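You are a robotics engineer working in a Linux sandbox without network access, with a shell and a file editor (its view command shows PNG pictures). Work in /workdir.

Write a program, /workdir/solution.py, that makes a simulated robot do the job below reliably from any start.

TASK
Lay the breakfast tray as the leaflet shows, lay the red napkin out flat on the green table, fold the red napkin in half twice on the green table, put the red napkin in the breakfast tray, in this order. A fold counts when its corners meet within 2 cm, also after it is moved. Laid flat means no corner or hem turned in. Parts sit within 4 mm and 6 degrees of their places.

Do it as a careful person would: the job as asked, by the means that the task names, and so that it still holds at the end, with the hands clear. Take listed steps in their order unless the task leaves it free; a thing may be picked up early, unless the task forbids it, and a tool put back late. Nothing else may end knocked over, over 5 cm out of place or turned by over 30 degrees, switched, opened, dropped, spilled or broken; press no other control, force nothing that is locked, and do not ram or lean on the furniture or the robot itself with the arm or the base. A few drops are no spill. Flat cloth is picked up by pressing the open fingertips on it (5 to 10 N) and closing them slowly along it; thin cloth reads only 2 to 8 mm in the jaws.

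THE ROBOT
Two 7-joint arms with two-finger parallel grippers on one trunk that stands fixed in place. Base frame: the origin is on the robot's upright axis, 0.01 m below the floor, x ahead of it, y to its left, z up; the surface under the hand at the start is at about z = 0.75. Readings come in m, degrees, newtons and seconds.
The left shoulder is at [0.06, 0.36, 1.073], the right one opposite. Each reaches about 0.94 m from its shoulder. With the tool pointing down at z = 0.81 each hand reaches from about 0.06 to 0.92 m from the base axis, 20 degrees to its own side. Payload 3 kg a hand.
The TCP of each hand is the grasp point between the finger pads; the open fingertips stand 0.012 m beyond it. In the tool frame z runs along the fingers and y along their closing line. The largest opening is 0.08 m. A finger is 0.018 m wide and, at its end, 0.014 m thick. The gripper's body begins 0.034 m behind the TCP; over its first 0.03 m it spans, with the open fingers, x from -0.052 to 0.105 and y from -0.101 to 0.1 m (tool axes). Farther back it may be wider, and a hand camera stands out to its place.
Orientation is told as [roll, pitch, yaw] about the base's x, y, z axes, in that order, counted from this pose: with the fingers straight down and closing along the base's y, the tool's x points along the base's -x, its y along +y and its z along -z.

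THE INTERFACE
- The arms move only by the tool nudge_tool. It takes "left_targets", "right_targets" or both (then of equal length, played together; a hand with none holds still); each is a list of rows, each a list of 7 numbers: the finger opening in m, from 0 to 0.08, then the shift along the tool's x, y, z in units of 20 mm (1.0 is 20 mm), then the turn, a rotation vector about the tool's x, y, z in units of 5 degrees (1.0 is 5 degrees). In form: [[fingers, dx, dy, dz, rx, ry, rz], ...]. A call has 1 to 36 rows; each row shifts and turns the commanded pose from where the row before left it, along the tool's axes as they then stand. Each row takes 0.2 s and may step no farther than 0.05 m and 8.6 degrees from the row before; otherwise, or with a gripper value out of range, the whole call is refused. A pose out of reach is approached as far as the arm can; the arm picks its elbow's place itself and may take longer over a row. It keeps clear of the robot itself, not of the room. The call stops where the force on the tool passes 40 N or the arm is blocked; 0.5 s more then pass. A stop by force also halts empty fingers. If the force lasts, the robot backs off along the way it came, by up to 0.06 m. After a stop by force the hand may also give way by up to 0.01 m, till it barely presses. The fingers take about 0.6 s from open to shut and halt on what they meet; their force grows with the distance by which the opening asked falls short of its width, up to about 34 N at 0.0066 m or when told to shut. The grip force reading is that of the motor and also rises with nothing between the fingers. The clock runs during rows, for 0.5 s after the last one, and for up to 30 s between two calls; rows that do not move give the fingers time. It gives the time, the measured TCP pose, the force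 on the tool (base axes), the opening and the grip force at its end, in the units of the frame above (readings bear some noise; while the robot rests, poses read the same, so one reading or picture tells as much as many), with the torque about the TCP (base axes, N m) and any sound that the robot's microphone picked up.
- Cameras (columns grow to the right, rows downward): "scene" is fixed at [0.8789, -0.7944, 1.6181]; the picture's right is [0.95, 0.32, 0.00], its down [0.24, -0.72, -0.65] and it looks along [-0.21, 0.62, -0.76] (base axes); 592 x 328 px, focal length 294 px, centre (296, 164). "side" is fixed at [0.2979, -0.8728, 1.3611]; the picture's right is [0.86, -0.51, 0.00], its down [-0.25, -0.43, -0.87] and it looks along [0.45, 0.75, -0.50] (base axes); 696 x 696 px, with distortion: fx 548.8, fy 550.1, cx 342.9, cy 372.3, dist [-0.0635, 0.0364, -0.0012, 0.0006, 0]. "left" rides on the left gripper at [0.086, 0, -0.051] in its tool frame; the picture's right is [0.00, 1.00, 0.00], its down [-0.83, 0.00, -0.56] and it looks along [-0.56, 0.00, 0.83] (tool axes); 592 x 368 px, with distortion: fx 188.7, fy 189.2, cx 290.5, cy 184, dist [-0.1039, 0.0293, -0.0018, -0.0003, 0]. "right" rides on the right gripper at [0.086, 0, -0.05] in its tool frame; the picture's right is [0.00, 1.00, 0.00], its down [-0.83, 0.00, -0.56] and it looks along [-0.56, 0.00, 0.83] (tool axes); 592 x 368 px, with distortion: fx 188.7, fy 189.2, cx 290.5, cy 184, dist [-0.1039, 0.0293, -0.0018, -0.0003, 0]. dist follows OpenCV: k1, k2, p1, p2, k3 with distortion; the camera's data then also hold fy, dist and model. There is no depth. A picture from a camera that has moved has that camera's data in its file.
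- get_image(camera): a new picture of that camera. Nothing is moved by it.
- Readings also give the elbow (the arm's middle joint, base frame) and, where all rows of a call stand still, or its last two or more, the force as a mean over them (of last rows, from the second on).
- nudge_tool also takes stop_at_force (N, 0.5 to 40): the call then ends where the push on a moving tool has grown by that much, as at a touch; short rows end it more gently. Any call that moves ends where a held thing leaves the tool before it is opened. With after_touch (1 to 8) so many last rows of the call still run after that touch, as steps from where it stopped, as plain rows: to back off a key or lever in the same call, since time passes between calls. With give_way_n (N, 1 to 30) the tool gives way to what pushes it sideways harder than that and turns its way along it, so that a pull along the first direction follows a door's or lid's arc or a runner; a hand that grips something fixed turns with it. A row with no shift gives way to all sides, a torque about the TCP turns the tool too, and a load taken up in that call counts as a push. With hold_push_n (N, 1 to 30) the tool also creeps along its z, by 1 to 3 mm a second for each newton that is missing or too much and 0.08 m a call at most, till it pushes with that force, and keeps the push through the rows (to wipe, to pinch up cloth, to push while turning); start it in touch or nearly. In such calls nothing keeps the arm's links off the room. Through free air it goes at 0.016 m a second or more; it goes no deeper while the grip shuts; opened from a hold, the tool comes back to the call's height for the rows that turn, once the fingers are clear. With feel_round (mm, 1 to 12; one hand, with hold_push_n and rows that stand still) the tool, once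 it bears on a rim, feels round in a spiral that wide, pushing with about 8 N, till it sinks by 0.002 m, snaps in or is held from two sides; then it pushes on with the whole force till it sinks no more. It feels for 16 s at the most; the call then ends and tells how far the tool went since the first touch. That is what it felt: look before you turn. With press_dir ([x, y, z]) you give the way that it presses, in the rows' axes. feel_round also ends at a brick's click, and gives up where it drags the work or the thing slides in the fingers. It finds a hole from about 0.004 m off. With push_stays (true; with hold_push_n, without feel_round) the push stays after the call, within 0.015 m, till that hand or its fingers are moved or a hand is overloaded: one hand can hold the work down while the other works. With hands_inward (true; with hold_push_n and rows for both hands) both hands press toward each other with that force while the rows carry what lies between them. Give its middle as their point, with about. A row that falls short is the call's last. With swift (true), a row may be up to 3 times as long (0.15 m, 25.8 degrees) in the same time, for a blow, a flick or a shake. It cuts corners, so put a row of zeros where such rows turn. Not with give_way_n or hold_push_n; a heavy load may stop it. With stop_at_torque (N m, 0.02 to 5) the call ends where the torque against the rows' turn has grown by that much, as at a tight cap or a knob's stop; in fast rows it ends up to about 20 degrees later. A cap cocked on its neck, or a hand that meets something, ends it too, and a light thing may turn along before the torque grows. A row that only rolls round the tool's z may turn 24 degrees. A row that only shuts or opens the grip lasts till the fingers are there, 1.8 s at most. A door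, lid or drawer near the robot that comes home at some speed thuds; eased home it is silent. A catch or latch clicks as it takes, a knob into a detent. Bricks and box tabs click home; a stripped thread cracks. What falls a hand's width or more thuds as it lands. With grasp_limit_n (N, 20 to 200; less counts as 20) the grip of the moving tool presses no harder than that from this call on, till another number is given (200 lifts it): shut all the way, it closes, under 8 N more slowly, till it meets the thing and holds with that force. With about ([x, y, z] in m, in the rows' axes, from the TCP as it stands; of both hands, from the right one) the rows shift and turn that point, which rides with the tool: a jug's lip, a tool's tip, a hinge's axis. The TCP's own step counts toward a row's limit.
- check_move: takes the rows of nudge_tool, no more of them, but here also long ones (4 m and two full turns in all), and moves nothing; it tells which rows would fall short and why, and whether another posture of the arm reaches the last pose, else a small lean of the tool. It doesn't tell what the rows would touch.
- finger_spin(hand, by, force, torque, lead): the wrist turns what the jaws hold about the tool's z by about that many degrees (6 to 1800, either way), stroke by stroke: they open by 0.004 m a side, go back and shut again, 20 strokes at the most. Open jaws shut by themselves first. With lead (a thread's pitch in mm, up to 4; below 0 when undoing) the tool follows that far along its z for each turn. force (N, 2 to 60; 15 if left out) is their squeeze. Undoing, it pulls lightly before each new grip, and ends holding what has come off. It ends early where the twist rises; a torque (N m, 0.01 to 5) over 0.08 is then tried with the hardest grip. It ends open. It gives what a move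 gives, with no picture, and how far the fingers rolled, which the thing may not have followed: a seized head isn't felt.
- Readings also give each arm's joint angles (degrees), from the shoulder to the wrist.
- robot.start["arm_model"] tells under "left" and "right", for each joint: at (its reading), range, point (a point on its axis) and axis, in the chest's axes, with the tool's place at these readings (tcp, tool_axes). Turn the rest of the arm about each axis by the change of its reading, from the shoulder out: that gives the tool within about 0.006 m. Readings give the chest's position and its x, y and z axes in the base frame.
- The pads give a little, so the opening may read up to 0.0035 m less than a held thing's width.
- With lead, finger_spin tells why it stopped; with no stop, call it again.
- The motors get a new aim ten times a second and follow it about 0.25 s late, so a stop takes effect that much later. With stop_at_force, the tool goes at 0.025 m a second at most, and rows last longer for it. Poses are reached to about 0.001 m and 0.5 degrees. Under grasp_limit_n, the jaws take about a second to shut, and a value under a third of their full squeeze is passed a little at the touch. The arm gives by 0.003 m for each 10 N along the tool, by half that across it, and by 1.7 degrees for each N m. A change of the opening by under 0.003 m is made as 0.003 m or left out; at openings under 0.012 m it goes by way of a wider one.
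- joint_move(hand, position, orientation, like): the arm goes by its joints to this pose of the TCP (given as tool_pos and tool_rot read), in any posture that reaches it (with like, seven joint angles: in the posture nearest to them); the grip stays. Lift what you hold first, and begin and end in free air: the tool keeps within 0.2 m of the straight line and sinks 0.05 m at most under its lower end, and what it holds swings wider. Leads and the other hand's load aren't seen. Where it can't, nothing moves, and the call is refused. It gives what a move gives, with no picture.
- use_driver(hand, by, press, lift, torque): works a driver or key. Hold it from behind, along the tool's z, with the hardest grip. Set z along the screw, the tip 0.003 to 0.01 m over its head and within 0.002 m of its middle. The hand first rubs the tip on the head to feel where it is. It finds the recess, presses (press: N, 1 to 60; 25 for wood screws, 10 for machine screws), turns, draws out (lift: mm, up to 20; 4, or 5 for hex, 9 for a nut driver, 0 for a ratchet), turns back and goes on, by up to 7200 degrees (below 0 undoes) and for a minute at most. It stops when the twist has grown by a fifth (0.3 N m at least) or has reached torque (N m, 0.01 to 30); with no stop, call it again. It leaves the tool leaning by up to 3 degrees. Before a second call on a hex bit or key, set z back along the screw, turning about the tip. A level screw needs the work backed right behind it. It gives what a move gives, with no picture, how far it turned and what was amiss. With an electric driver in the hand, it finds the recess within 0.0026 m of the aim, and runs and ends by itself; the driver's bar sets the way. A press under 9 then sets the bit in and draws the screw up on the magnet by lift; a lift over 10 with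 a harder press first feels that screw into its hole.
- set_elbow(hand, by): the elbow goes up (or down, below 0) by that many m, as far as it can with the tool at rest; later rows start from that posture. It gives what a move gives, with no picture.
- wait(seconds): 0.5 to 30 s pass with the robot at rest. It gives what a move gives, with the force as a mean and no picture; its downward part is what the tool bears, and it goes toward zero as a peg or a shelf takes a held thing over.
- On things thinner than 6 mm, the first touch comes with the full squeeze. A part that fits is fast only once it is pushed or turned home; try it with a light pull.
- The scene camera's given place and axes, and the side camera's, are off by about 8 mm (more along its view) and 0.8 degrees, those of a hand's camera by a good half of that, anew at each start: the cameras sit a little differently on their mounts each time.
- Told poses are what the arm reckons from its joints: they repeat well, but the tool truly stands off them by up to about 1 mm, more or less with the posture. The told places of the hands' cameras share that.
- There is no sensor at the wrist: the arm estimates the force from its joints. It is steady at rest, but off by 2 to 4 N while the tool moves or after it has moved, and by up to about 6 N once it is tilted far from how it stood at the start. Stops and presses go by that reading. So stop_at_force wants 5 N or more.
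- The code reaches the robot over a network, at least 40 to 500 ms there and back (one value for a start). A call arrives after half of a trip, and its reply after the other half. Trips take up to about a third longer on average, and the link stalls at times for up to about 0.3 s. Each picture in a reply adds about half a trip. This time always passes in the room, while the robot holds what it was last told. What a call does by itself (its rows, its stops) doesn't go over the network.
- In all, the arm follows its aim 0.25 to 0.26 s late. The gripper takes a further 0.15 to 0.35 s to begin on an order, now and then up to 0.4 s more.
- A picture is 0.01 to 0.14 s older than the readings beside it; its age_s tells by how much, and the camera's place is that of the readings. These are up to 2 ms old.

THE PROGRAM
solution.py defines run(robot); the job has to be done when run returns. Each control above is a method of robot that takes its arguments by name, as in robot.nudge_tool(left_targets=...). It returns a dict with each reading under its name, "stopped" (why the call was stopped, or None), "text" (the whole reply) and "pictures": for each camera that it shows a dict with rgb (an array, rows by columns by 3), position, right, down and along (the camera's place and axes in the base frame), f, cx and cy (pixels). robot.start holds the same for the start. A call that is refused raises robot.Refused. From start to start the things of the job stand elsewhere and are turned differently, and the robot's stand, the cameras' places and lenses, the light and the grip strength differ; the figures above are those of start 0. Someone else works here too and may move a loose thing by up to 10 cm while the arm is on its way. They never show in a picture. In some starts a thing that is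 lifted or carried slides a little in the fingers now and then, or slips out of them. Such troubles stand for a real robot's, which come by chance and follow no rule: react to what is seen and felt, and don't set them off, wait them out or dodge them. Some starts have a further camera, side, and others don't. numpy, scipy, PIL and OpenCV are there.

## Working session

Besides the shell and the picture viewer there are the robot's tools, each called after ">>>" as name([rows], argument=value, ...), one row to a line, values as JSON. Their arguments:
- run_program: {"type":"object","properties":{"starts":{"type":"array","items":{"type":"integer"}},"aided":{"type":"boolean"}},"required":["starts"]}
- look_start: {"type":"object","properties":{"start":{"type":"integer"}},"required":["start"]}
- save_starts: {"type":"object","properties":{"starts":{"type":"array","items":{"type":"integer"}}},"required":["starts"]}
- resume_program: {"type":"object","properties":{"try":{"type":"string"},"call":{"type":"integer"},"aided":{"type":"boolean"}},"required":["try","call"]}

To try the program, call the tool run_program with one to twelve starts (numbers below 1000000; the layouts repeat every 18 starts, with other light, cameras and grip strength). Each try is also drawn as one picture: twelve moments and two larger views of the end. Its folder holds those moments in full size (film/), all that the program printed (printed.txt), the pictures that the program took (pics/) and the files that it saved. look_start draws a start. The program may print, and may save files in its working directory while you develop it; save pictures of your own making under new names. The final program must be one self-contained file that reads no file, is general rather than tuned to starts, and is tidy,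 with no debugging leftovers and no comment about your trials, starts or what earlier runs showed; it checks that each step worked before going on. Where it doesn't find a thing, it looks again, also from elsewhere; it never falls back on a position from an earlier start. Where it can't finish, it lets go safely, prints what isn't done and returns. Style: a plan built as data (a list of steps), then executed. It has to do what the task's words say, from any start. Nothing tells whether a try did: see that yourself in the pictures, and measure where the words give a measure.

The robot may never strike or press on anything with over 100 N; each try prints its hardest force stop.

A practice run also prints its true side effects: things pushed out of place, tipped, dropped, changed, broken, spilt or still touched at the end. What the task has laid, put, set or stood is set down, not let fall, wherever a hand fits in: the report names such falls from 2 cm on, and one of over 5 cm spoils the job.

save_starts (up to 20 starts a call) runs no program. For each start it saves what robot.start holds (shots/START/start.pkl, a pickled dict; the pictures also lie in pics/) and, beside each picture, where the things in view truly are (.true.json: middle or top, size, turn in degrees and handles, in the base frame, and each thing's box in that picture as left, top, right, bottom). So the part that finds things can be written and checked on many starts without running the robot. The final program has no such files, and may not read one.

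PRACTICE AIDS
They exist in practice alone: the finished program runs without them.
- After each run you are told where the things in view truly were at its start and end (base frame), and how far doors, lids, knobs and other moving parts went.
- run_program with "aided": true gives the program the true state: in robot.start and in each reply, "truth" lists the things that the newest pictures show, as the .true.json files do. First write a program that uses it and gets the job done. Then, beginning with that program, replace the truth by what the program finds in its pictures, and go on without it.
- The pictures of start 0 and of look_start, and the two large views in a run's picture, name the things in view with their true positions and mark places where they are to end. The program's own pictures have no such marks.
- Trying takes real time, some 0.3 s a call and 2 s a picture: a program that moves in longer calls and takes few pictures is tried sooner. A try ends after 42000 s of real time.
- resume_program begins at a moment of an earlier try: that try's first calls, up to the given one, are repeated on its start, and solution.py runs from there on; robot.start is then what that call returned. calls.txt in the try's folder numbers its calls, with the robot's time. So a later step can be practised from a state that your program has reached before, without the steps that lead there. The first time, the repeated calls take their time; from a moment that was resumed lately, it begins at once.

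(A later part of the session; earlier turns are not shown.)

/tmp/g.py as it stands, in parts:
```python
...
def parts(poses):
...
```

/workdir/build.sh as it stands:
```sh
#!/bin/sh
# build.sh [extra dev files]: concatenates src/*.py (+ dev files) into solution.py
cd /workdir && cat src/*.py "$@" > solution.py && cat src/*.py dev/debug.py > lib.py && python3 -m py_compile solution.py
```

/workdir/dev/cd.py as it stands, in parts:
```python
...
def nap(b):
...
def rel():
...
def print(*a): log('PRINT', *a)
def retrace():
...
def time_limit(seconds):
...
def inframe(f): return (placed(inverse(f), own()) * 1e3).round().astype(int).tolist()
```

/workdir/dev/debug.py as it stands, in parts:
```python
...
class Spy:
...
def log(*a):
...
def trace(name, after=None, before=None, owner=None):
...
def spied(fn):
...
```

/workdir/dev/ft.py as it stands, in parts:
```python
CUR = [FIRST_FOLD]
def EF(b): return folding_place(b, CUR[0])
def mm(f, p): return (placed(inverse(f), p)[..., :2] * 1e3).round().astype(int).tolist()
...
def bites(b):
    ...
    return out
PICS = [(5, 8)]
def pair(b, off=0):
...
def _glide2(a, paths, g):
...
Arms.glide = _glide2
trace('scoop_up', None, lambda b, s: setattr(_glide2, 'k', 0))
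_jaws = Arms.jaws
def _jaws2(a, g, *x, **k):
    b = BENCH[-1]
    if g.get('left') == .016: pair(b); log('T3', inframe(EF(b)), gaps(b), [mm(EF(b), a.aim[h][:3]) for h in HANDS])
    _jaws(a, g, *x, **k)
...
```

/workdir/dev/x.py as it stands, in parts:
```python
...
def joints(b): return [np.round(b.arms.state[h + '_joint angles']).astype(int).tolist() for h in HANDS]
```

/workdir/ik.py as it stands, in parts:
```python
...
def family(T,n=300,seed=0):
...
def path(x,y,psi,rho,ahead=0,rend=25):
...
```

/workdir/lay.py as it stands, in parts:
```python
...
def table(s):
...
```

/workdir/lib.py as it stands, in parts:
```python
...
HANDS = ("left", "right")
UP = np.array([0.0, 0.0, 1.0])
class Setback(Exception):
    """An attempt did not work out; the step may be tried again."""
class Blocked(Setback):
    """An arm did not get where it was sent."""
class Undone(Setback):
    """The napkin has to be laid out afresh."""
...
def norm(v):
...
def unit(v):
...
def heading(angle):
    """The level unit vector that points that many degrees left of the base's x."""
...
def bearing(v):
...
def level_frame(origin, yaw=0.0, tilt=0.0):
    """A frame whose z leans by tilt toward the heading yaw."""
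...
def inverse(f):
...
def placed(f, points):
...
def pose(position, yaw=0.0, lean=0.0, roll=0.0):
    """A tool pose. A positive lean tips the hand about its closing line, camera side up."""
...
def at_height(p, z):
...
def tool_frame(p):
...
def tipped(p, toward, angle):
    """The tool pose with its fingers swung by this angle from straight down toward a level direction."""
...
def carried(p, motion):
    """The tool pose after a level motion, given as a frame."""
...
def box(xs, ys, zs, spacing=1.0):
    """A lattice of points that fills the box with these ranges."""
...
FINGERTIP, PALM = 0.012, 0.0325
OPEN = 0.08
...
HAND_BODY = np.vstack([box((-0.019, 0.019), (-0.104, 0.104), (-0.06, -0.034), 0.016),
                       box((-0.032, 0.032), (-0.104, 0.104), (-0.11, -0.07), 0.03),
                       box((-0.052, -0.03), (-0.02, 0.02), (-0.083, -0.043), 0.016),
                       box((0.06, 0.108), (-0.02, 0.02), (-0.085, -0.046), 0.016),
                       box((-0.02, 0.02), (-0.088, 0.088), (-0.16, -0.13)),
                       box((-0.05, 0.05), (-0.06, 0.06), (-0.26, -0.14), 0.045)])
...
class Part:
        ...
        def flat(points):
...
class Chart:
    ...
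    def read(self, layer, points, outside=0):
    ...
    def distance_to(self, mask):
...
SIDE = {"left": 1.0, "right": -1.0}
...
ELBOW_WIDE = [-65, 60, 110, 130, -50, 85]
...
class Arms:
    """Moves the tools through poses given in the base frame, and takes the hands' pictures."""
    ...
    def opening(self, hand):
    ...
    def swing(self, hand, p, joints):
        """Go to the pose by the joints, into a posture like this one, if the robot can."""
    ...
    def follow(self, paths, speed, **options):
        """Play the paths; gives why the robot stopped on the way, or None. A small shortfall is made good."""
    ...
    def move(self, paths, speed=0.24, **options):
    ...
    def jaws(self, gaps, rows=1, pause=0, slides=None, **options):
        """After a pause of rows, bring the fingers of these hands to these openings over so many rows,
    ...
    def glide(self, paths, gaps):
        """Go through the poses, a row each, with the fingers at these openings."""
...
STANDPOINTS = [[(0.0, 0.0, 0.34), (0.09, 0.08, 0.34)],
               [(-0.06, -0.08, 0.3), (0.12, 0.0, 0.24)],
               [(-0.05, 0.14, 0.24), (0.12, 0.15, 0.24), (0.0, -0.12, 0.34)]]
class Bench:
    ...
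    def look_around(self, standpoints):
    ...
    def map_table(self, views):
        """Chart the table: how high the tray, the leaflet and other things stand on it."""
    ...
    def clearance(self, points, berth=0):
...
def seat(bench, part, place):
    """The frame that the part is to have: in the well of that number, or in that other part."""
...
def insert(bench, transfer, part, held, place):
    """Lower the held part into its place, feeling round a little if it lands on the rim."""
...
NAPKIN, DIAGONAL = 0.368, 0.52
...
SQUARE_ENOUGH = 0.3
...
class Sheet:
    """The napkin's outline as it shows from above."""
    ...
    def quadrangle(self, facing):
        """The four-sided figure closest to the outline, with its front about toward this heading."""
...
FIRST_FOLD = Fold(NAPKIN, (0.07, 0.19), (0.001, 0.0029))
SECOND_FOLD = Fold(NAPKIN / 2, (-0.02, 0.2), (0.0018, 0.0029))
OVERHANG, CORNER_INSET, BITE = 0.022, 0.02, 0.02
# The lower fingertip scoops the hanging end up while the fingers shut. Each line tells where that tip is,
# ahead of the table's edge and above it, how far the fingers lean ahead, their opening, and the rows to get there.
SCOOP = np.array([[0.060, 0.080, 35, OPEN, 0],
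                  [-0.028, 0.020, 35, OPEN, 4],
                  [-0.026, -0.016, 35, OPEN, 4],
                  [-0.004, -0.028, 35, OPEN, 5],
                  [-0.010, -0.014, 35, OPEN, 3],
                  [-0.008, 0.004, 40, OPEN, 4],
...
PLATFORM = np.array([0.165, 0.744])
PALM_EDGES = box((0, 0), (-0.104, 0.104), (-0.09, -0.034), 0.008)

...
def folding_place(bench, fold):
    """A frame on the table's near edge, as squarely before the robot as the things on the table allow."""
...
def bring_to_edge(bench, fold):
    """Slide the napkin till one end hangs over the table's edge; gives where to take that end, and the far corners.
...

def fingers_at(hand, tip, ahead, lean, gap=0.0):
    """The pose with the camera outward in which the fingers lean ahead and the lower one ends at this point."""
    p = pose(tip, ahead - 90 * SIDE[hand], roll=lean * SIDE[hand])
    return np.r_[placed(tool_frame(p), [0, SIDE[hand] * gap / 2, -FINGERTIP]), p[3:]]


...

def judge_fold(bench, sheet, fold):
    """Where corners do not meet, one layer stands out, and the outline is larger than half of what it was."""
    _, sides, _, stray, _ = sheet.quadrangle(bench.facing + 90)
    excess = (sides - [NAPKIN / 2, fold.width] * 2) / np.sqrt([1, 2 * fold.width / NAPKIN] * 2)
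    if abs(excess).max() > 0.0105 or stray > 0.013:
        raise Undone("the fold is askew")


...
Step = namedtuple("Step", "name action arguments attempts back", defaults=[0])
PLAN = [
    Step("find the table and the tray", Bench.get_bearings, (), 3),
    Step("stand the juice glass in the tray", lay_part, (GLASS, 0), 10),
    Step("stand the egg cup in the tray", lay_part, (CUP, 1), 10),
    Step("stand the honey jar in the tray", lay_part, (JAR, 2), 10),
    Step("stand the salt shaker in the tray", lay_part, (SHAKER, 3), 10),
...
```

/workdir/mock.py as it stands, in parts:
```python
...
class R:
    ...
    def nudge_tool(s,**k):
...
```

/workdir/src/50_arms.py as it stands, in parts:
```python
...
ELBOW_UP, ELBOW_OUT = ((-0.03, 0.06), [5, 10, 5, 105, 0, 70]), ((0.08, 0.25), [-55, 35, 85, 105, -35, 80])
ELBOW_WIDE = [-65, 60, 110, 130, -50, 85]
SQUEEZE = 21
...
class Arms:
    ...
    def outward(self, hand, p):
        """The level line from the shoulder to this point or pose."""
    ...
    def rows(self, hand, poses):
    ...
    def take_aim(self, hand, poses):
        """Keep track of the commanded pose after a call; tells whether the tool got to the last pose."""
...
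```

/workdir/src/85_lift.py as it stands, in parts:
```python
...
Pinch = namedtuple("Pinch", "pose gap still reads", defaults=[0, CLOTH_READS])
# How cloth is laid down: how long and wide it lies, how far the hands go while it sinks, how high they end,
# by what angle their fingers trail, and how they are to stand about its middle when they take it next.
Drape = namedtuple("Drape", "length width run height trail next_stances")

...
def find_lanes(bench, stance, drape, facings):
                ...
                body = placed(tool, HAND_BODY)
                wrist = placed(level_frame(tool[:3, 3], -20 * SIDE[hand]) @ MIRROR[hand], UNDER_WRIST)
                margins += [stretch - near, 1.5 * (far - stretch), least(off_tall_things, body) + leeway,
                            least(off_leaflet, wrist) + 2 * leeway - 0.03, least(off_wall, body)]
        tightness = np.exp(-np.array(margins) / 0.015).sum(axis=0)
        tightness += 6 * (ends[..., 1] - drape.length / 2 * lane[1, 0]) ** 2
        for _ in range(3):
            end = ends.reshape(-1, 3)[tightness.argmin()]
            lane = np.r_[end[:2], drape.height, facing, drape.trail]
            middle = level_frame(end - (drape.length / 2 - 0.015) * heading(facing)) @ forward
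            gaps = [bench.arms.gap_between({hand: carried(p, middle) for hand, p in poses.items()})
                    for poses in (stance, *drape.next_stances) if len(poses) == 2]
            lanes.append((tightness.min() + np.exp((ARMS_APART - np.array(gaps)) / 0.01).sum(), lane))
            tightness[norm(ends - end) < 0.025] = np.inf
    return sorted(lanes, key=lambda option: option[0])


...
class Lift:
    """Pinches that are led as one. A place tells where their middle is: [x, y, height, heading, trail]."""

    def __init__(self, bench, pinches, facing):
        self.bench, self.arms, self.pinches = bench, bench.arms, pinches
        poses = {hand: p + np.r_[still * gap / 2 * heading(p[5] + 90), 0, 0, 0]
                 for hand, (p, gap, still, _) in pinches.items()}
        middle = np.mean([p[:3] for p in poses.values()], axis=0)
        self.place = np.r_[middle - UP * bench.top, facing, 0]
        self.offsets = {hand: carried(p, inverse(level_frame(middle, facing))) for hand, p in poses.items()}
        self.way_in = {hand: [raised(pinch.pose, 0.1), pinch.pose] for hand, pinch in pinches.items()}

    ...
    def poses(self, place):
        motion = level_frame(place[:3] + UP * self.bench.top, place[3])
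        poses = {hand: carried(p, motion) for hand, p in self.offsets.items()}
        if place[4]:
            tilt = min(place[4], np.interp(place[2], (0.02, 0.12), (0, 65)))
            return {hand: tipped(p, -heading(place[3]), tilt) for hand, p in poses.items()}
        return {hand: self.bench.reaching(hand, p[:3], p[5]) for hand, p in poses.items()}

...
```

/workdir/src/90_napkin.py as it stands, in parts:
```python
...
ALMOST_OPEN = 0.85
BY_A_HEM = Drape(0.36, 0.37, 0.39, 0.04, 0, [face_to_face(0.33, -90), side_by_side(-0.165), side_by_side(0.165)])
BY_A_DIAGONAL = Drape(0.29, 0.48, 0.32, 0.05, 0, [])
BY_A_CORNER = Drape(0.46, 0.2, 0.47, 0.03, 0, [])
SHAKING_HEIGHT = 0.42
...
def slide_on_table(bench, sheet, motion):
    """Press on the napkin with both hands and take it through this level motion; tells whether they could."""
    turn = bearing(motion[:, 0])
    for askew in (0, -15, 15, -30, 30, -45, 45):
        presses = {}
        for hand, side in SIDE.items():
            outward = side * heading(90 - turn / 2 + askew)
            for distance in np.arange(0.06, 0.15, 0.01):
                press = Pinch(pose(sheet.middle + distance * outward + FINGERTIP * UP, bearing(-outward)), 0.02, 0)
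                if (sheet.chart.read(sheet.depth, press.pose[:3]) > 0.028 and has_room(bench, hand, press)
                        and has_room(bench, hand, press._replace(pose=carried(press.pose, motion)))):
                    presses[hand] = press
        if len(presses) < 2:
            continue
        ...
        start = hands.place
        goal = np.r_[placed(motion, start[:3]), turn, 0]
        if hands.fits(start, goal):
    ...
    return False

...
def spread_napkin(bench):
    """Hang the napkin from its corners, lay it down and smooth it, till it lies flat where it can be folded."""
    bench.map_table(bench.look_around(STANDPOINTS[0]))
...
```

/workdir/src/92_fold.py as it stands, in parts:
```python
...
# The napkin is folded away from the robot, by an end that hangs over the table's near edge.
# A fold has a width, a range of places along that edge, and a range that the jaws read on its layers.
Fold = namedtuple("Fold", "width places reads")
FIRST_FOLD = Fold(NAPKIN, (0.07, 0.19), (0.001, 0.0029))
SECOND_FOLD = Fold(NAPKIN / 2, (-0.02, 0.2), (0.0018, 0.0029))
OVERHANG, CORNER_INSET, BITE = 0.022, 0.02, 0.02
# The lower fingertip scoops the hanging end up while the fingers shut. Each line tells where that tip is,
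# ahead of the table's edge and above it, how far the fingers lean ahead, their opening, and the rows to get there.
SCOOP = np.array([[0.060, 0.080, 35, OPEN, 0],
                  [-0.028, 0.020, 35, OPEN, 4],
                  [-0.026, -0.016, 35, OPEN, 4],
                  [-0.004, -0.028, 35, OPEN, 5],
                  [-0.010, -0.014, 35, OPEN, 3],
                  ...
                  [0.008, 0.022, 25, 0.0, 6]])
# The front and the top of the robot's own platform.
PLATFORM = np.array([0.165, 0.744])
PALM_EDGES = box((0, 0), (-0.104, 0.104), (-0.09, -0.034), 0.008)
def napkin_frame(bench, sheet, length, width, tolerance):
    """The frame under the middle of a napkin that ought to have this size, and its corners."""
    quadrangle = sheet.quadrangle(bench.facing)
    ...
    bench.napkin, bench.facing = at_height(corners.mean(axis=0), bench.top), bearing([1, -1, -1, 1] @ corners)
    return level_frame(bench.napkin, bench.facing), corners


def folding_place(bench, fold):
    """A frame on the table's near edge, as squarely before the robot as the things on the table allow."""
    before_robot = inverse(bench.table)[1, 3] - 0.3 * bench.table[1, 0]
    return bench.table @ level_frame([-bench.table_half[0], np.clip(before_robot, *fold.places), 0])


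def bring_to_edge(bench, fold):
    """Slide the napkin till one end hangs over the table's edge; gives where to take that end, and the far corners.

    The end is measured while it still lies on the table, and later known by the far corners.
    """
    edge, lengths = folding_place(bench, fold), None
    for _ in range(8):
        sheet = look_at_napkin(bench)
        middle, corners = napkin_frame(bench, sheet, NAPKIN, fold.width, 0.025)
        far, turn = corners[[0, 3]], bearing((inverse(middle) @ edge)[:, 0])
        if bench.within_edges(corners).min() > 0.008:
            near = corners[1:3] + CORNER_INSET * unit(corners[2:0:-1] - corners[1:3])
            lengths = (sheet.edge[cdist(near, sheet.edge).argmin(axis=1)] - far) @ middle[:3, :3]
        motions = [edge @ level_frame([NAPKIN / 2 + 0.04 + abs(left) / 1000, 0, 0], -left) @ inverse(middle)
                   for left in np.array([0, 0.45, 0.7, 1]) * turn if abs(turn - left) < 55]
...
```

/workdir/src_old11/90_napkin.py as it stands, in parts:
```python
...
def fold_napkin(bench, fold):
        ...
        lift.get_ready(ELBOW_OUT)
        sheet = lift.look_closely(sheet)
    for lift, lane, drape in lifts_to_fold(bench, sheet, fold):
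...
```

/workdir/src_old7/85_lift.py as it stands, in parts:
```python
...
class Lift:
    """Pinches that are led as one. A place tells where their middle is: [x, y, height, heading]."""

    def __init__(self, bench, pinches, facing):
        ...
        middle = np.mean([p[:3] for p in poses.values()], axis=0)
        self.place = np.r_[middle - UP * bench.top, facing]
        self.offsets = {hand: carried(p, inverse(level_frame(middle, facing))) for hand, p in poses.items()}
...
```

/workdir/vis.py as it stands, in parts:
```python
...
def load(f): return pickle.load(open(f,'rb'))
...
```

View /workdir/pics/a.png

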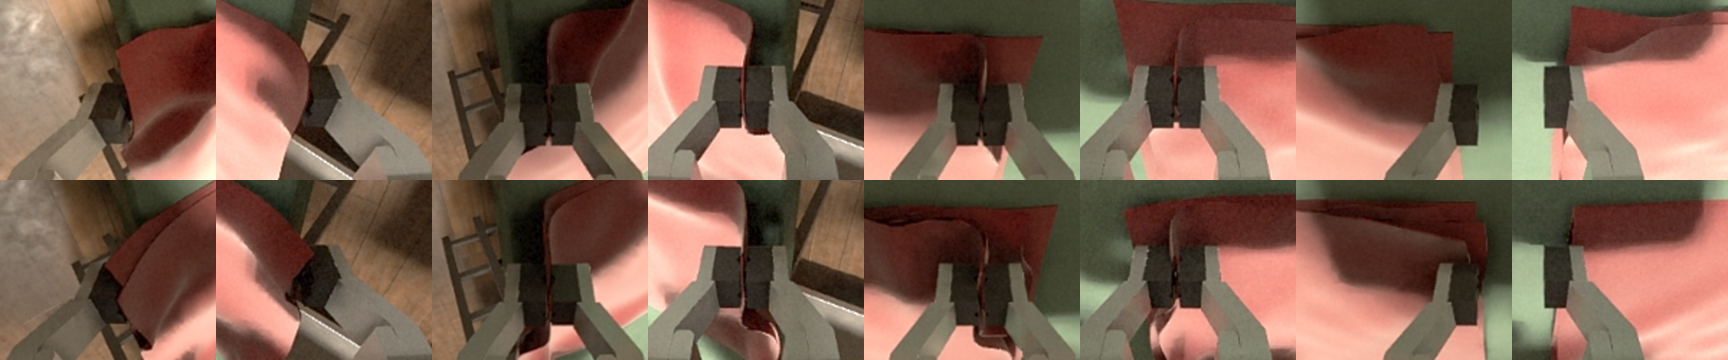

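```bash
cd /workdir && grep -n joint_move runs/134_start7/calls.txt; python3 - <<'E'
import pickle,numpy as np
D=pickle.load(open('/workdir/runs/134_start7/data.pkl','rb'))
for n,r in D['joints']:
    if 26<=n<=31 or 51<n<60 or 93<n<98: print(n,*[np.round(r[h+'_joint angles']).astype(int).tolist() for h in ('left','right')],r['left_tool_pos'],r['left_tool_rot'],r['left_elbow'])
E
cat > /tmp/e.py <<'E'
import sys; sys.path.insert(0,'/workdir'); from ed import *
F='src/92_fold.py'
s=open(F).read()
a=s.index('def fingers_at('); b=s.index('def judge_fold(')
s=s[:a]+'''class Flip:
    """The way of one hand, camera outward, that takes a corner at the table's edge and turns it over onto a far one."""

    def __init__(self, bench, hand, edge, near, far):
        def room(lean):
            self.lean = lean
            poses = [self.scooping(*moment) for moment in SCOOP[1:, :4]]
            return min(*(bench.arms.ease(hand, p) - 0.03 for p in poses), bench.arms.ease(hand, self.parting()), 0.01)

        self.side, self.far = SIDE[hand], far
        self.site = edge @ level_frame([0, placed(inverse(edge), near)[1], 0])
        self.lean = max(sorted(range(-15, 31, 5), key=abs), key=room)

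    def fingers_at(self, tip, tilt, gap=0.0):
        """The pose in which the fingers tilt ahead and the lower one ends at this offset from the site."""
        p = tipped(pose(placed(self.site, tip), bearing(self.site[:, 0]) - 90 * self.side, self.lean),
                   self.site[:3, 0], tilt)
        return np.r_[placed(tool_frame(p), [0, self.side * gap / 2, -FINGERTIP]), p[3:]]

    def scooping(self, ahead, above, tilt, gap):
        """The pose for a moment of the scoop: less tilted to clear the platform, less deep to clear the table."""
        for tilt in np.arange(tilt, 0, -0.5):
            p = self.fingers_at([ahead, 0, max(above, 0.005 - gap * np.sin(np.radians(tilt)))], tilt, gap)
            if (placed(tool_frame(p), PALM_EDGES)[:, ::2] > PLATFORM).any(axis=1).all():
                break
        return p

    def carrying(self, share):
        """The pose after this share of an arc that is flat enough to leave the lower half where it lies."""
        start = np.array([SCOOP[-1, 0], 0, SCOOP[-1, 1]])
        end = at_height(placed(inverse(self.site), self.far) - [BITE, self.side * CORNER_INSET, 0], 0.012)
        tip = start + (end - start) * (0.6 * share + 0.2 * (1 - np.cos(np.pi * share)))
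        rise = 0.133 * (0.6 * (1 - abs(2 * share - 1)) + 0.4 * np.sin(np.pi * share))
        return self.fingers_at(tip + rise * UP, np.interp(share, (0, 0.35), (SCOOP[-1, 2], 0)))

    def parting(self):
        """Going on to this pose, the opened fingers lay the corner down."""
        return carried(self.carrying(1), level_frame(0.027 * self.site[:3, 0]))


def scoop_up(arms, flips):
    """Take the cloth that hangs over the table's edge by its two faces."""
    for hand in HANDS:
        arms.swing(hand, arms.aim[hand], ELBOW_WIDE)
    arms.move({hand: [flip.scooping(*SCOOP[0, :4])] for hand, flip in flips.items()})
    for start, end in zip(SCOOP, SCOOP[1:]):
        moments = np.linspace(start[:4], end[:4], int(end[4]) + 1)[1:]
        arms.glide({hand: [flip.scooping(*moment) for moment in moments] for hand, flip in flips.items()},
                   moments[:, 3])


def fold_napkin(bench, fold):
    """Take the near corners and lay them on the far ones, which are looked at once more on the way."""
    def carry(shares):
        arms.move({hand: [flip.carrying(share) for share in shares] for hand, flip in flips.items()}, 0.08)

    arms, edge = bench.arms, folding_place(bench, fold)
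    flips = {hand: Flip(bench, hand, edge, near, far) for hand, near, far in zip(HANDS, *bring_to_edge(bench, fold))}
    scoop_up(arms, flips)
    if not all(fold.reads[0] < arms.opening(hand) < fold.reads[1] for hand in HANDS):
        raise Setback("the fingers did not catch the hem neatly")
    carry(np.linspace(0, 0.75, 12)[1:])
    for flip, corner in product(flips.values(), Sheet(bench, [arms.look(hand) for hand in HANDS]).corners):
        if corner.squareness > SQUARE_ENOUGH and norm(corner.point - flip.far) < 0.03:
            flip.far = corner.point
    carry(np.linspace(0.75, 1, 5)[1:])
    held = all(arms.opening(hand) > fold.reads[0] for hand in HANDS)
    arms.jaws(dict.fromkeys(HANDS, 0.016), 5, slides={hand: 0.008 * side for hand, side in SIDE.items()})
    arms.move({hand: [flip.parting()] for hand, flip in flips.items()}, 0.04)
    bench.napkin, bench.facing = bench.napkin + NAPKIN / 4 * edge[:3, 0], bench.facing - 90
    if not held:
        raise Undone("the napkin slipped from the fingers")


'''+s[b:]
open(F,'w').write(s)
sub(F,'PALM_EDGES = box((0, 0), (-0.104, 0.104), (-0.09, -0.034), 0.008)','PALM_EDGES = box((-0.019, 0.019), (-0.104, 0.104), (-0.09, -0.034), 0.008)')
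sub(F,'how far the fingers lean ahead','how far the fingers tilt ahead')
E
python3 /tmp/e.py; cat > t30.py <<'E'
"""offline kinematics of the edge fold for all known tables"""
import sys; sys.path.insert(0,'/workdir')
from ik import *
import lib
T=pickle.load(open('/workdir/tables.pkl','rb'))
class B: pass
def poses(b,fold,h):
    E=folding_place(b,fold); s=SIDE[h]; yaw=bearing(E[:,0]); S=SCOOP
    f=Flip(b,h,E,placed(E,[0,s*(fold.width/2-.02),0]),placed(E,[.35,s*fold.width/2,0]))
    look=pose(np.r_[np.clip(placed(E,[.17,0,0])[:2],(.4,-.13),(.66,.16)),E[2,3]+.36]+.19*s*heading(yaw+90),yaw-90*s)
    P=list(np.linspace(look,f.scooping(*S[0,:4]),12))
    for a,c in zip(S,S[1:]): P+=[f.scooping(*m) for m in np.linspace(a[:4],c[:4],int(c[4])+1)[1:]]
    step=abs(np.diff(np.array(P[11:])[:,3:],axis=0)).sum(1).max()
    P+=[f.carrying(t) for t in np.linspace(0,1,30)]+[f.parting()]
    return np.array(P)*[1,s,1,s,1,s],f,min(b.arms.ease(h,p) for p in P[15:]),step
if __name__=='__main__':
  for st in (28,70,55,41,46,7,64,69,3,20,65,36,13):
    b=B(); b.table,b.table_half=T[st][:2]; b.arms=Arms.__new__(Arms); b.arms.shoulder={h:np.array([.06,.36*s,1.073]) for h,s in SIDE.items()}
    for fold in FIRST_FOLD,SECOND_FOLD:
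      out=[]
      for h in HANDS:
        P,f,ease,step=poses(b,fold,h); F=family(tool_frame(P[0]),200)
        Q=np.array([F[norm(F[:,:6]-ELBOW_WIDE).argmin()]]); m=99;e=j=0;inn=1;j6=99;j4=0
        for k,p in enumerate(P):
            Q,m1,e1,i1,_,j1=follow(Q,[p]); m=min(m,m1[0]);e=max(e,e1[0]);inn=min(inn,i1[0]);j6=min(j6,Q[0,5]); j=max(j,j1[0]*(k>14)); j4=max(j4,Q[0,3])
        out.append('%s lean%d ease%d step%d m%d e%d in%d j4 %d j6 %d jmp%d'%(h[0],f.lean,ease*1e3,step,m,e*1e3,inn*100,j4,j6,j))
      print(st,int(fold.width*1e3),' | '.join(out))
E
cp /tmp/tables.pkl .; ./build.sh; OMP_NUM_THREADS=1 python3 t30.py
```

```text
179:179 302.9 s joint_move
180:180 305.1 s joint_move
219:219 411.2 s joint_move
234:234 441.6 s joint_move
235:235 443.8 s joint_move
303:303 612.6 s joint_move
334:334 651.1 s joint_move
335:335 652.3 s joint_move
367:367 695.4 s joint_move
378:378 716.9 s joint_move
379:379 718.1 s joint_move
390:390 740.9 s joint_move
400:400 759.8 s joint_move
401:401 761.2 s joint_move
26 [-97, 40, 128, 135, -32, 75, -40] [-82, 45, 120, 130, -38, 79, -36] [0.4543, 0.2049, 1.1073] [-0.2, -0.2, -88.0] [0.1038, 0.5319, 1.3471]
29 [-80, 59, 121, 133, -47, 88, -27] [-82, 44, 120, 130, -38, 79, -36] [0.4546, 0.2049, 1.1082] [-0.1, 0.1, -87.9] [0.1741, 0.591, 1.274]
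30 [-80, 58, 121, 133, -47, 88, -27] [-73, 57, 117, 129, -48, 88, -29] [0.4545, 0.205, 1.1083] [-0.1, 0.1, -87.9] [0.1729, 0.5912, 1.274]
31 [-74, 14, 102, 161, -112, 30, 43] [-66, 34, 91, 161, -117, 45, 31] [0.382, 0.164, 0.8619] [34.9, 0.0, -87.7] [0.154, 0.3938, 1.3839]
54 [-53, -19, 64, 121, 18, 68, -85] [-70, 27, 101, 115, -28, 72, -51] [0.5499, 0.2077, 1.1088] [0.0, -0.1, -87.7] [0.0779, 0.26, 1.3831]
57 [-47, -16, 60, 121, 15, 68, -82] [-70, 27, 101, 115, -28, 72, -51] [0.5497, 0.2074, 1.1088] [0.0, -0.1, -87.7] [0.0811, 0.278, 1.3881]
58 [-47, -16, 60, 121, 14, 68, -82] [-70, 27, 101, 115, -28, 72, -51] [0.549, 0.2111, 1.1088] [-0.1, 0.4, -87.7] [0.0798, 0.277, 1.3881]
95 [-79, 58, 120, 132, -47, 87, -27] [-87, 39, 122, 130, -34, 75, -41] [0.4596, 0.2022, 1.1081] [-0.1, -0.1, -87.7] [0.176, 0.587, 1.2771]
96 [-79, 58, 120, 132, -47, 87, -27] [-73, 56, 117, 128, -48, 87, -30] [0.4594, 0.2025, 1.108] [-0.1, -0.1, -87.7] [0.176, 0.587, 1.2771]
97 [-42, 32, 84, 153, -105, 52, 38] [-42, 37, 83, 152, -108, 54, 34] [0.3851, 0.0762, 0.8617] [35.1, 0.0, -87.9] [0.2461, 0.418, 1.3349]
28 368 l lean5 ease43 step7 m21 e0 in4 j4 152 j6 54 jmp5 | r lean30 ease-97 step13 m0 e32 in20 j4 174 j6 28 jmp38
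28 184 l lean0 ease46 step7 m26 e0 in-1 j4 143 j6 54 jmp5 | r lean30 ease-16 step13 m2 e0 in13 j4 171 j6 57 jmp7
70 368 l lean25 ease47 step5 m20 e0 in6 j4 153 j6 67 jmp6 | r lean30 ease1 step13 m10 e0 in13 j4 163 j6 59 jmp7
70 184 l lean15 ease51 step6 m26 e0 in2 j4 147 j6 61 jmp6 | r lean20 ease52 step10 m17 e0 in6 j4 156 j6 65 jmp5
55 368 l lean20 ease56 step11 m18 e0 in6 j4 155 j6 61 jmp6 | r lean30 ease-20 step2 m8 e0 in10 j4 165 j6 67 jmp6
55 184 l lean5 ease52 step7 m21 e0 in3 j4 152 j6 54 jmp5 | r lean30 ease52 step2 m20 e0 in0 j4 153 j6 66 jmp7
41 368 l lean30 ease36 step2 m21 e0 in4 j4 152 j6 64 jmp9 | r lean25 ease42 step2 m19 e0 in10 j4 154 j6 68 jmp5
41 184 l lean20 ease18 step1 m20 e0 in0 j4 146 j6 61 jmp11 | r lean10 ease49 step1 m23 e0 in7 j4 150 j6 61 jmp5
46 368 l lean30 ease11 step13 m12 e0 in10 j4 161 j6 61 jmp7 | r lean30 ease20 step13 m11 e0 in9 j4 162 j6 60 jmp7
46 184 l lean20 ease57 step10 m17 e0 in4 j4 156 j6 59 jmp6 | r lean15 ease49 step9 m15 e0 in5 j4 158 j6 56 jmp5
7 368 l lean30 ease37 step2 m18 e0 in9 j4 155 j6 69 jmp6 | r lean30 ease32 step2 m17 e0 in10 j4 156 j6 69 jmp6
7 184 l lean15 ease55 step1 m23 e0 in6 j4 150 j6 62 jmp6 | r lean15 ease46 step1 m22 e0 in7 j4 151 j6 61 jmp6
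64 368 l lean15 ease-25 step1 m5 e12 in13 j4 145 j6 68 jmp27 | r lean15 ease-11 step1 m9 e0 in16 j4 147 j6 68 jmp22
64 184 l lean0 ease-36 step1 m6 e28 in10 j4 140 j6 60 jmp11 | r lean5 ease-29 step1 m8 e17 in12 j4 140 j6 64 jmp6
69 368 l lean30 ease6 step2 m12 e0 in10 j4 161 j6 67 jmp6 | r lean30 ease47 step13 m18 e0 in7 j4 155 j6 67 jmp6
69 184 l lean15 ease40 step1 m19 e0 in6 j4 154 j6 59 jmp6 | r lean10 ease46 step7 m18 e0 in6 j4 155 j6 58 jmp5
3 368 l lean30 ease25 step13 m14 e0 in9 j4 159 j6 64 jmp6 | r lean30 ease13 step13 m13 e0 in10 j4 160 j6 64 jmp7
3 184 l lean15 ease53 step9 m17 e0 in5 j4 156 j6 59 jmp6 | r lean15 ease40 step9 m18 e0 in7 j4 155 j6 58 jmp6
20 368 l lean30 ease45 step13 m16 e0 in7 j4 157 j6 67 jmp6 | r lean30 ease14 step2 m14 e0 in6 j4 159 j6 69 jmp6
20 184 l lean10 ease55 step8 m18 e0 in6 j4 155 j6 59 jmp5 | r lean20 ease50 step1 m21 e0 in1 j4 152 j6 64 jmp7
65 368 l lean30 ease5 step13 m10 e0 in12 j4 163 j6 73 jmp7 | r lean30 ease49 step9 m20 e0 in5 j4 153 j6 69 jmp6
65 184 l lean10 ease47 step8 m17 e0 in6 j4 156 j6 57 jmp5 | r lean15 ease40 step7 m19 e0 in5 j4 154 j6 59 jmp6
36 368 l lean30 ease32 step2 m18 e0 in20 j4 155 j6 67 jmp9 | r lean10 ease0 step1 m15 e0 in8 j4 143 j6 57 jmp14
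36 184 l lean15 ease-2 step1 m14 e0 in8 j4 141 j6 62 jmp15 | r lean10 ease-1 step1 m14 e0 in8 j4 142 j6 58 jmp15
13 368 l lean30 ease-4 step2 m10 e0 in21 j4 163 j6 74 jmp6 | r lean15 ease9 step1 m18 e0 in3 j4 143 j6 61 jmp12
13 184 l lean15 ease47 step1 m24 e0 in8 j4 147 j6 64 jmp8 | r lean15 ease8 step1 m18 e0 in3 j4 143 j6 61 jmp12
```

```bash
cd /workdir && cat > /tmp/e.py <<'E'
import sys; sys.path.insert(0,'/workdir'); from ed import *
F='src/92_fold.py'
fn(F,'Flip','''class Flip:
    """The way of one hand that takes a corner at the table's edge and turns it over onto a far one.

    Its camera is on the outer side. Close to its shoulder it leans inward; far from it, the fingers tilt ahead.
    """

    def __init__(self, arms, hand, edge, near, far):
        self.arms, self.hand, self.side, self.far = arms, hand, SIDE[hand], far
        self.site = edge @ level_frame([0, placed(inverse(edge), near)[1], 0])
        self.lean = np.interp(norm(arms.outward(hand, near)), (0.22, 0.35), (30, 0))

    def fingers_at(self, tip, tilt, gap=0.0):
        """The pose in which the fingers tilt ahead and the lower one ends at this offset from the site."""
        tip, ahead = placed(self.site, tip), self.site[:3, 0]
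        tilt += np.interp(norm(self.arms.outward(self.hand, tip)), (0.78, 0.88), (0, 30))
        p = tipped(pose(tip, bearing(ahead) - 90 * self.side, self.lean), ahead, tilt)
        return np.r_[placed(tool_frame(p), [0, self.side * gap / 2, -FINGERTIP]), p[3:]]

    def scooping(self, ahead, above, tilt, gap):
        """The pose for a moment of the scoop: less tilted to clear the platform, less deep to clear the table."""
        for tilt in np.arange(tilt, 0, -0.5):
            p = self.fingers_at([ahead, 0, max(above, 0.006 - gap * np.sin(np.radians(tilt)))], tilt, gap)
            beyond, _, over = (placed(tool_frame(p), PALM_EDGES) - PLATFORM_EDGE).T
            if (over + 2.5 * np.maximum(beyond, 0)).min() > 0:
                break
        return p

    def carrying(self, share):
        """The pose after this share of an arc that is flat enough to leave the lower half where it lies."""
        start = np.array([SCOOP[-1, 0], 0, SCOOP[-1, 1]])
        end = at_height(placed(inverse(self.site), self.far) - [BITE, self.side * CORNER_INSET, 0], 0.012)
        tip = start + (end - start) * (0.6 * share + 0.2 * (1 - np.cos(np.pi * share)))
        rise = 0.133 * (0.6 * (1 - abs(2 * share - 1)) + 0.4 * np.sin(np.pi * share))
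        return self.fingers_at(tip + rise * UP, np.interp(share, (0, 0.35), (SCOOP[-1, 2], 0)))

    def parting(self):
        """Going on to this pose, the opened fingers lay the corner down."""
        return self.fingers_at(placed(inverse(self.site) @ tool_frame(self.carrying(1)), FINGERTIP * UP) + [0.04, 0, 0], 0)
''')
sub(F,'Flip(bench, hand','Flip(arms, hand')
sub(F,'''# The front and the top of the robot's own platform.
PLATFORM = np.array([0.165, 0.744])''','''# A point on the upper front edge of the robot's own platform.
PLATFORM_EDGE = np.array([0.165, 0, 0.744])''')
sub(F,'''    for hand in HANDS:
        arms.swing(hand, arms.aim[hand], ELBOW_WIDE)
    arms.move({hand: [flip.scooping(*SCOOP[0, :4])] for hand, flip in flips.items()})
''','''    arms.move({hand: [flip.fingers_at([0.06, 0.02 * flip.side, 0.13], 15, OPEN)] for hand, flip in flips.items()})
    for hand in HANDS:
        arms.swing(hand, arms.aim[hand], ELBOW_WIDE)
    arms.move({hand: [flip.scooping(*SCOOP[0, :4])] for hand, flip in flips.items()}, 0.12)
''')
sub(F,'''[[0.060, 0.080, 35, OPEN, 0],
                  [-0.028, 0.020, 35, OPEN, 4],''','[[-0.030, 0.020, 35, OPEN, 0],')
sub(F,'[-0.004, -0.028, 35, OPEN, 5]','[-0.004, -0.028, 35, OPEN, 7]')
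sub(F,'[-0.026, -0.016, 35, OPEN, 4]','[-0.028, -0.016, 35, OPEN, 5]')
sub(F,'0.022, 0.02, 0.02','0.021, 0.02, 0.018')
sub(F,'''            near = corners[1:3] + CORNER_INSET * unit(corners[2:0:-1] - corners[1:3])
''','''            near = tips[1:3] + (CORNER_INSET - 0.003) * unit(tips[2:0:-1] - tips[1:3])
''')
sub(F,'middle, corners = napkin_frame(','middle, (corners, _, tips, *_) = napkin_frame(')
sub(F,'return level_frame(bench.napkin, bench.facing), corners','return level_frame(bench.napkin, bench.facing), quadrangle')
sub(F,'this size, and its corners.','this size, and its quadrangle.')
sub('src/50_arms.py','ELBOW_WIDE = [-65, 60, 110, 130, -50, 85]','ELBOW_WIDE = [-45, 50, 85, 150, -95, 65]')
L='src/85_lift.py'
sub(L,'''how high they end,
# by what angle their fingers trail, and how''','''how high they end,
# and how''')
sub(L,'height trail next_stances','height next_stances')
sub(L,'facing, drape.trail]','facing]')
sub(L,'heading, trail]','heading]')
sub(L,'bench.top, facing, 0]','bench.top, facing]')
sub(L,'''        if place[4]:
            tilt = min(place[4], np.interp(place[2], (0.02, 0.12), (0, 65)))
            return {hand: tipped(p, -heading(place[3]), tilt) for hand, p in poses.items()}
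''','')
fn(L,'.look_closely',''); fn(L,'.gather','')
N='src/90_napkin.py'
sub(N,'0.04, 0, [face','0.04, [face'); sub(N,'0.05, 0, [])','0.05, [])'); sub(N,'0.03, 0, [])','0.03, [])')
sub(N,'start[:3]), turn, 0]','start[:3]), turn]')
sub(N,'till it lies flat where it can be folded.','till it lies flat.')
E
python3 /tmp/e.py; sed -i 's/f=Flip(b,h,/f=Flip(b.arms,h,/; s/placed(E,\[0,s\*(fold/placed(E,[-.021,s*(fold/; s/^    look=.*/    look=f.fingers_at([.06,.02*s,.13],15,OPEN)/' t30.py; ./build.sh; OMP_NUM_THREADS=1 python3 t30.py
```

```text
28 368 l lean0 ease25 step5 m17 e0 in6 j4 156 j6 58 jmp7 | r lean30 ease-91 step10 m0 e149 in7 j4 164 j6 -33 jmp9
28 184 l lean0 ease46 step5 m18 e0 in-1 j4 143 j6 64 jmp8 | r lean30 ease-11 step10 m6 e0 in13 j4 167 j6 73 jmp7
70 368 l lean7 ease0 step2 m10 e0 in13 j4 163 j6 58 jmp9 | r lean26 ease-1 step10 m8 e0 in15 j4 165 j6 72 jmp7
70 184 l lean0 ease0 step3 m18 e0 in8 j4 155 j6 56 jmp9 | r lean8 ease22 step5 m13 e0 in11 j4 160 j6 61 jmp7
55 368 l lean9 ease22 step6 m12 e0 in9 j4 161 j6 65 jmp7 | r lean17 ease-30 step1 m1 e0 in15 j4 172 j6 65 jmp9
55 184 l lean0 ease35 step5 m20 e0 in5 j4 153 j6 62 jmp7 | r lean6 ease-14 step1 m8 e0 in9 j4 165 j6 52 jmp9
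41 368 l lean0 ease-57 step1 m10 e0 in14 j4 163 j6 54 jmp12 | r lean12 ease9 step1 m10 e0 in15 j4 163 j6 63 jmp8
41 184 l lean0 ease-23 step1 m13 e0 in6 j4 155 j6 60 jmp14 | r lean0 ease15 step1 m18 e0 in10 j4 155 j6 55 jmp8
46 368 l lean25 ease3 step10 m8 e0 in11 j4 165 j6 70 jmp7 | r lean25 ease9 step10 m9 e0 in10 j4 164 j6 71 jmp7
46 184 l lean7 ease22 step6 m13 e0 in8 j4 160 j6 61 jmp7 | r lean6 ease25 step6 m13 e0 in8 j4 160 j6 62 jmp7
7 368 l lean13 ease-5 step1 m8 e0 in16 j4 165 j6 64 jmp8 | r lean11 ease-9 step1 m7 e0 in17 j4 166 j6 60 jmp9
7 184 l lean0 ease3 step1 m14 e0 in12 j4 159 j6 58 jmp8 | r lean0 ease-5 step1 m14 e0 in12 j4 159 j6 55 jmp9
64 368 l lean0 ease-33 step1 m11 e0 in20 j4 149 j6 53 jmp7 | r lean0 ease-31 step1 m12 e0 in22 j4 150 j6 52 jmp13
64 184 l lean0 ease-6 step1 m9 e0 in11 j4 140 j6 56 jmp10 | r lean0 ease-3 step1 m10 e0 in14 j4 141 j6 57 jmp10
69 368 l lean17 ease-19 step1 m5 e0 in15 j4 168 j6 62 jmp9 | r lean16 ease6 step7 m10 e0 in12 j4 163 j6 67 jmp7
69 184 l lean0 ease-7 step1 m12 e0 in11 j4 161 j6 53 jmp9 | r lean0 ease18 step5 m13 e0 in10 j4 160 j6 62 jmp7
3 368 l lean22 ease3 step9 m9 e0 in11 j4 164 j6 69 jmp7 | r lean21 ease-6 step9 m7 e0 in13 j4 166 j6 66 jmp8
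3 184 l lean3 ease24 step6 m13 e0 in9 j4 160 j6 60 jmp7 | r lean4 ease19 step6 m12 e0 in10 j4 161 j6 57 jmp8
20 368 l lean18 ease8 step8 m10 e0 in11 j4 163 j6 69 jmp7 | r lean12 ease-17 step1 m4 e0 in13 j4 169 j6 63 jmp9
20 184 l lean0 ease23 step5 m14 e0 in9 j4 159 j6 57 jmp7 | r lean0 ease-18 step1 m10 e0 in9 j4 163 j6 62 jmp10
65 368 l lean27 ease2 step10 m8 e0 in13 j4 165 j6 73 jmp7 | r lean10 ease2 step5 m9 e0 in12 j4 164 j6 58 jmp9
65 184 l lean1 ease18 step5 m14 e0 in9 j4 159 j6 57 jmp7 | r lean1 ease-6 step4 m12 e0 in10 j4 161 j6 55 jmp9
36 368 l lean0 ease-66 step1 m9 e0 in31 j4 164 j6 54 jmp12 | r lean0 ease-6 step1 m10 e0 in12 j4 147 j6 60 jmp16
36 184 l lean0 ease-5 step1 m10 e0 in13 j4 148 j6 60 jmp18 | r lean0 ease-5 step1 m10 e0 in12 j4 147 j6 60 jmp16
13 368 l lean14 ease-23 step1 m3 e0 in27 j4 170 j6 59 jmp10 | r lean0 ease-7 step1 m12 e0 in9 j4 151 j6 61 jmp15
13 184 l lean0 ease-3 step1 m18 e0 in14 j4 154 j6 58 jmp11 | r lean0 ease-6 step1 m12 e0 in9 j4 150 j6 61 jmp15
```

```bash
cd /workdir && cat > /tmp/e.py <<'E'
import sys; sys.path.insert(0,'/workdir'); from ed import *
F='src/92_fold.py'
sub(F,'''    Its camera is on the outer side. Close to its shoulder it leans inward; far from it, the fingers tilt ahead.''','''    Its camera is on the outer side. Far from its shoulder, the fingers tilt ahead.''')
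sub(F,'''edge, near, far):
        self.arms, self.hand, self.side, self.far = arms, hand, SIDE[hand], far''','''edge, near, far, lean):
        self.arms, self.hand, self.side, self.far, self.lean = arms, hand, SIDE[hand], far, lean''')
sub(F,'''        self.lean = np.interp(norm(arms.outward(hand, near)), (0.22, 0.35), (30, 0))
''','')
sub(F,'def scoop_up(','''def plan_flips(arms, edge, near, far):
    """A flip for each hand. Close to its shoulder a hand leans inward, as far as the other one leaves room."""
    leans = np.interp([norm(arms.outward(hand, point)) for hand, point in zip(HANDS, near)], (0.24, 0.4), (30, 0))
    leans -= max(leans.sum() - np.degrees((norm(near[0] - near[1]) - 0.135) / 0.265), 0) / 2
    return {hand: Flip(arms, hand, edge, *details) for hand, *details in zip(HANDS, near, far, leans)}


def scoop_up(''')
sub(F,'''{hand: Flip(arms, hand, edge, near, far) for hand, near, far in zip(HANDS, *bring_to_edge(bench, fold))}''','plan_flips(arms, edge, *bring_to_edge(bench, fold))')
sub(F,''' for hand, flip in flips.items()},
                   moments[:, 3])''',' for hand, flip in flips.items()}, end[3])')
fn(F,'folding_place','''def folding_place(bench, fold):
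    """A frame on the table's near edge, as squarely before the robot as the things on the table allow."""
    def cost(edge):
        cloth = placed(edge, box((0.02, NAPKIN + 0.04), (-fold.width / 2, fold.width / 2), (0, 0), 0.02))
        hands = [edge @ tool_frame(pose([ahead, side * (fold.width / 2 - CORNER_INSET), 0.024], -90 * side))
                 for ahead, side in product((0.25, 0.31, 0.37), (1, -1))]
        spare = min(bench.chart.read(off_things, cloth).min(),
                    *(bench.clearance(placed(tool, HAND_BODY), 2) for tool in hands))
        return abs(placed(edge, [0.1, 0, 0])[1]) + 20 * max(0.015 - spare, 0)

    off_things = bench.chart.distance_to(bench.fixed > 0)
    return min((bench.table @ level_frame([-bench.table_half[0], along, 0]) for along in np.arange(-0.3, 0.3, 0.005)),
               key=cost)
''')
sub(F,'motions = [edge @ level_frame([NAPKIN / 2 + 0.04 + abs(left) / 1000, 0, 0], -left) @ inverse(middle)','motions = [roomy @ level_frame([abs(left) / 1000, 0, 0], -left) @ inverse(middle)')
sub(F,'''    edge, lengths = folding_place(bench, fold), None
''','''    edge, lengths = folding_place(bench, fold), None
    roomy = folding_place(bench, FIRST_FOLD) @ level_frame([NAPKIN / 2 + 0.04, 0, 0])
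''')
sub(F,'''# A fold has a width, a range of places along that edge, and a range that the jaws read on its layers.
Fold = namedtuple("Fold", "width places reads")''','''# A fold has a width, and a range that the jaws read on its layers.
Fold = namedtuple("Fold", "width reads")''')
sub(F,'(0.07, 0.19), ',''); sub(F,'(-0.02, 0.2), (0.0018,','(0.00195,')
fn('src/50_arms.py','.glide','''    def glide(self, paths, gap):
        """Follow short paths slowly, while the fingers go evenly to this opening."""
        steps, targets = self.steps(paths, 0.05), {}
        for hand, poses in steps.items():
            table = np.array(self.rows(hand, poses))
            table[:, 0] = np.linspace(self.gap[hand], gap, len(poses))[1:]
            targets[hand + "_targets"], self.gap[hand] = table.tolist(), gap
        self.state = self.robot.nudge_tool(**targets, grasp_limit_n=SQUEEZE)
        arrived = [self.take_aim(hand, poses) for hand, poses in steps.items()]
        if self.state["stopped"] or not all(arrived):
            raise Blocked(self.state["stopped"] or "the arm fell short")
''')
sub('dev/ft.py','g[-1]','g') if 0 else None
s=open('dev/ft.py').read().replace('g[-1]','g').replace("def EF(b): return folding_place(b, CUR[0])","EFS = {}\ndef EF(b):\n    k = (id(b.chart), CUR[0].width)\n    if k not in EFS: EFS[k] = folding_place(b, CUR[0])\n    return EFS[k]").replace("PICS = [(5, 8)]","PICS = [(4,)]")
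s=s.replace("trace('scoop_up', None, lambda b, s: setattr(_glide2, 'k', 0))","FL = {}\ndef _planned(r, *a): FL.update(r); _glide2.k = 0; return 'T1 lean', [round(f.lean) for f in r.values()]\ntrace('plan_flips', _planned)")
s=s.replace("[mm(EF(b), a.aim[h][:3]) for h in HANDS])","mm(EF(b), [f.far for f in FL.values()]), bites(b), joints(b))")
s+='''_swing = Arms.swing
def _swing2(a, h, p, j):
    n = Spy.me.n; _swing(a, h, p, j)
    if n == Spy.me.n: log('  ! swing refused', h, j)
Arms.swing = _swing2
'''
open('dev/ft.py','w').write(s)
E
python3 /tmp/e.py
cat > dev/r6.py <<'E'
import resource
_judge6 = judge_fold
def judge_fold(b, sheet, fold):
    try: _judge6(b, sheet, fold)
    except Undone:
        if not (len(sheet.views) == 1 or sorted(rel())[1 if fold.width == NAPKIN else 5] <= 20): raise
_put = put_napkin_in_tray
def put_napkin_in_tray(b):
    _put(b); log('T9 CYCLE', rel(), inframe(b.tray)); log('RSS', resource.getrusage(0).ru_maxrss // 1000); raise Undone('again')
trace('slide_packet', lambda r, b, p, *g: ('T6', inframe(g[-1]), rel()))
trace('draw_over_rim', lambda r, b, s, g: ('T7', inframe(g), rel()))
trace('pull_taut', lambda r, b, e, l: (r, round(1e3 * l), rel()))
trace('turn_on_table', lambda r, b, s, t: ('TWIST', r, round(t)))
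trace('hang_by_one_corner', before=lambda b, s: '')
trace('spread_napkin', lambda r, b: ('FLAT', nap(b)))
trace('hang_by_two_corners', before=lambda b, l, lane, d, taut: 'HANG2 %s %d' % ('calm' if taut else 'slack', round(lane[3])))
LIMIT = 2600
time_limit(LIMIT); retrace()
_fh = free_hands
def free_hands(b):
    _fh(b)
    if Spy.me.t > LIMIT + 50 or os.path.exists('/workdir/dev/STOP'): raise TimeUp
run = spied(run)
E
cat > dev/e20.py <<'E'
def _restore(b):
    D = pickle.load(open('/workdir/runs/034_start7/data.pkl', 'rb'))
    for h in HANDS: b.arms.mount[h].error = D['mount'][h][1]
    b.table, b.table_half, b.tray = D['table'], D['half'], D['tray']
    for part, place in [s.arguments for s in ALL[1:6]]: b.parts[part] = seat(b, part, place); b.laid.add(part)
    b.map_table(b.look_around(STANDPOINTS[0])); b.facing = bearing(b.table[:, 0])
ALL = PLAN[:]
def spread_napkin(b): raise TimeUp
PLAN[:] = [Step('restore', _restore, (), 1)] + PLAN[8:] + [Step('end', spread_napkin, (), 1)]
E
./build.sh dev/debug.py dev/cd.py dev/x.py dev/ft.py dev/r6.py dev/e20.py; grep -n "HANG2" sq.py | head -3
```

```text
9:        if x.startswith('HANG2'): w=x.split(); out.append(f'{n}'+w[1][0].upper()+('v' if int(w[2])>90 else '^'))
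```

>>> resume_program(try="034_start7", call=305, aided=true)

```text
start 7: the program ran to its end; ended at 653 s after 30 calls; force stops 0; side effects: none; picture: runs/135_start7/film.png
truly, at the start (base frame, m): blue juice glass middle [0.682, 0.247, 0.79], turned -34.0 degrees; white egg cup middle [0.599, 0.129, 0.775], turned 44.0 degrees; small honey jar middle [0.743, 0.006, 0.772], turned -94.0 degrees; salt shaker middle [0.455, 0.145, 0.781], turned -88.0 degrees; white egg middle [0.517, 0.248, 0.768], turned 46.0 degrees; red napkin middle [0.606, -0.141, 0.769], its own corners [[0.62, -0.041, 0.756], [0.515, -0.115, 0.753], [0.532, -0.257, 0.749], [0.705, -0.144, 0.749]], 31% lying open; green table top [0.658, -0.129, 0.749], turned -88.0 degrees; breakfast tray top [0.488, -0.461, 0.755], turned -88.0 degrees; egg rest middle [0.391, 0.27, 0.756], turned -88.0 degrees; breakfast tray middle [0.522, -0.46, 0.758], turned -88.0 degrees
truly, at the end (base frame, m): blue juice glass middle [0.638, -0.375, 0.796], turned -35.0 degrees; white egg cup middle [0.641, -0.434, 0.781], turned -61.0 degrees; small honey jar middle [0.644, -0.491, 0.778], turned -49.0 degrees; salt shaker middle [0.646, -0.544, 0.787], turned -43.0 degrees; white egg middle [0.641, -0.434, 0.819], turned -148.0 degrees; red napkin middle [0.463, 0.062, 0.75], its own corners [[0.287, -0.117, 0.752], [0.328, 0.225, 0.749], [0.633, 0.26, 0.749], [0.653, -0.109, 0.749]], 92% lying open; green table top [0.658, -0.129, 0.749], turned -88.0 degrees; breakfast tray top [0.488, -0.462, 0.755], turned -88.0 degrees; egg rest middle [0.391, 0.27, 0.756], turned -88.0 degrees
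```

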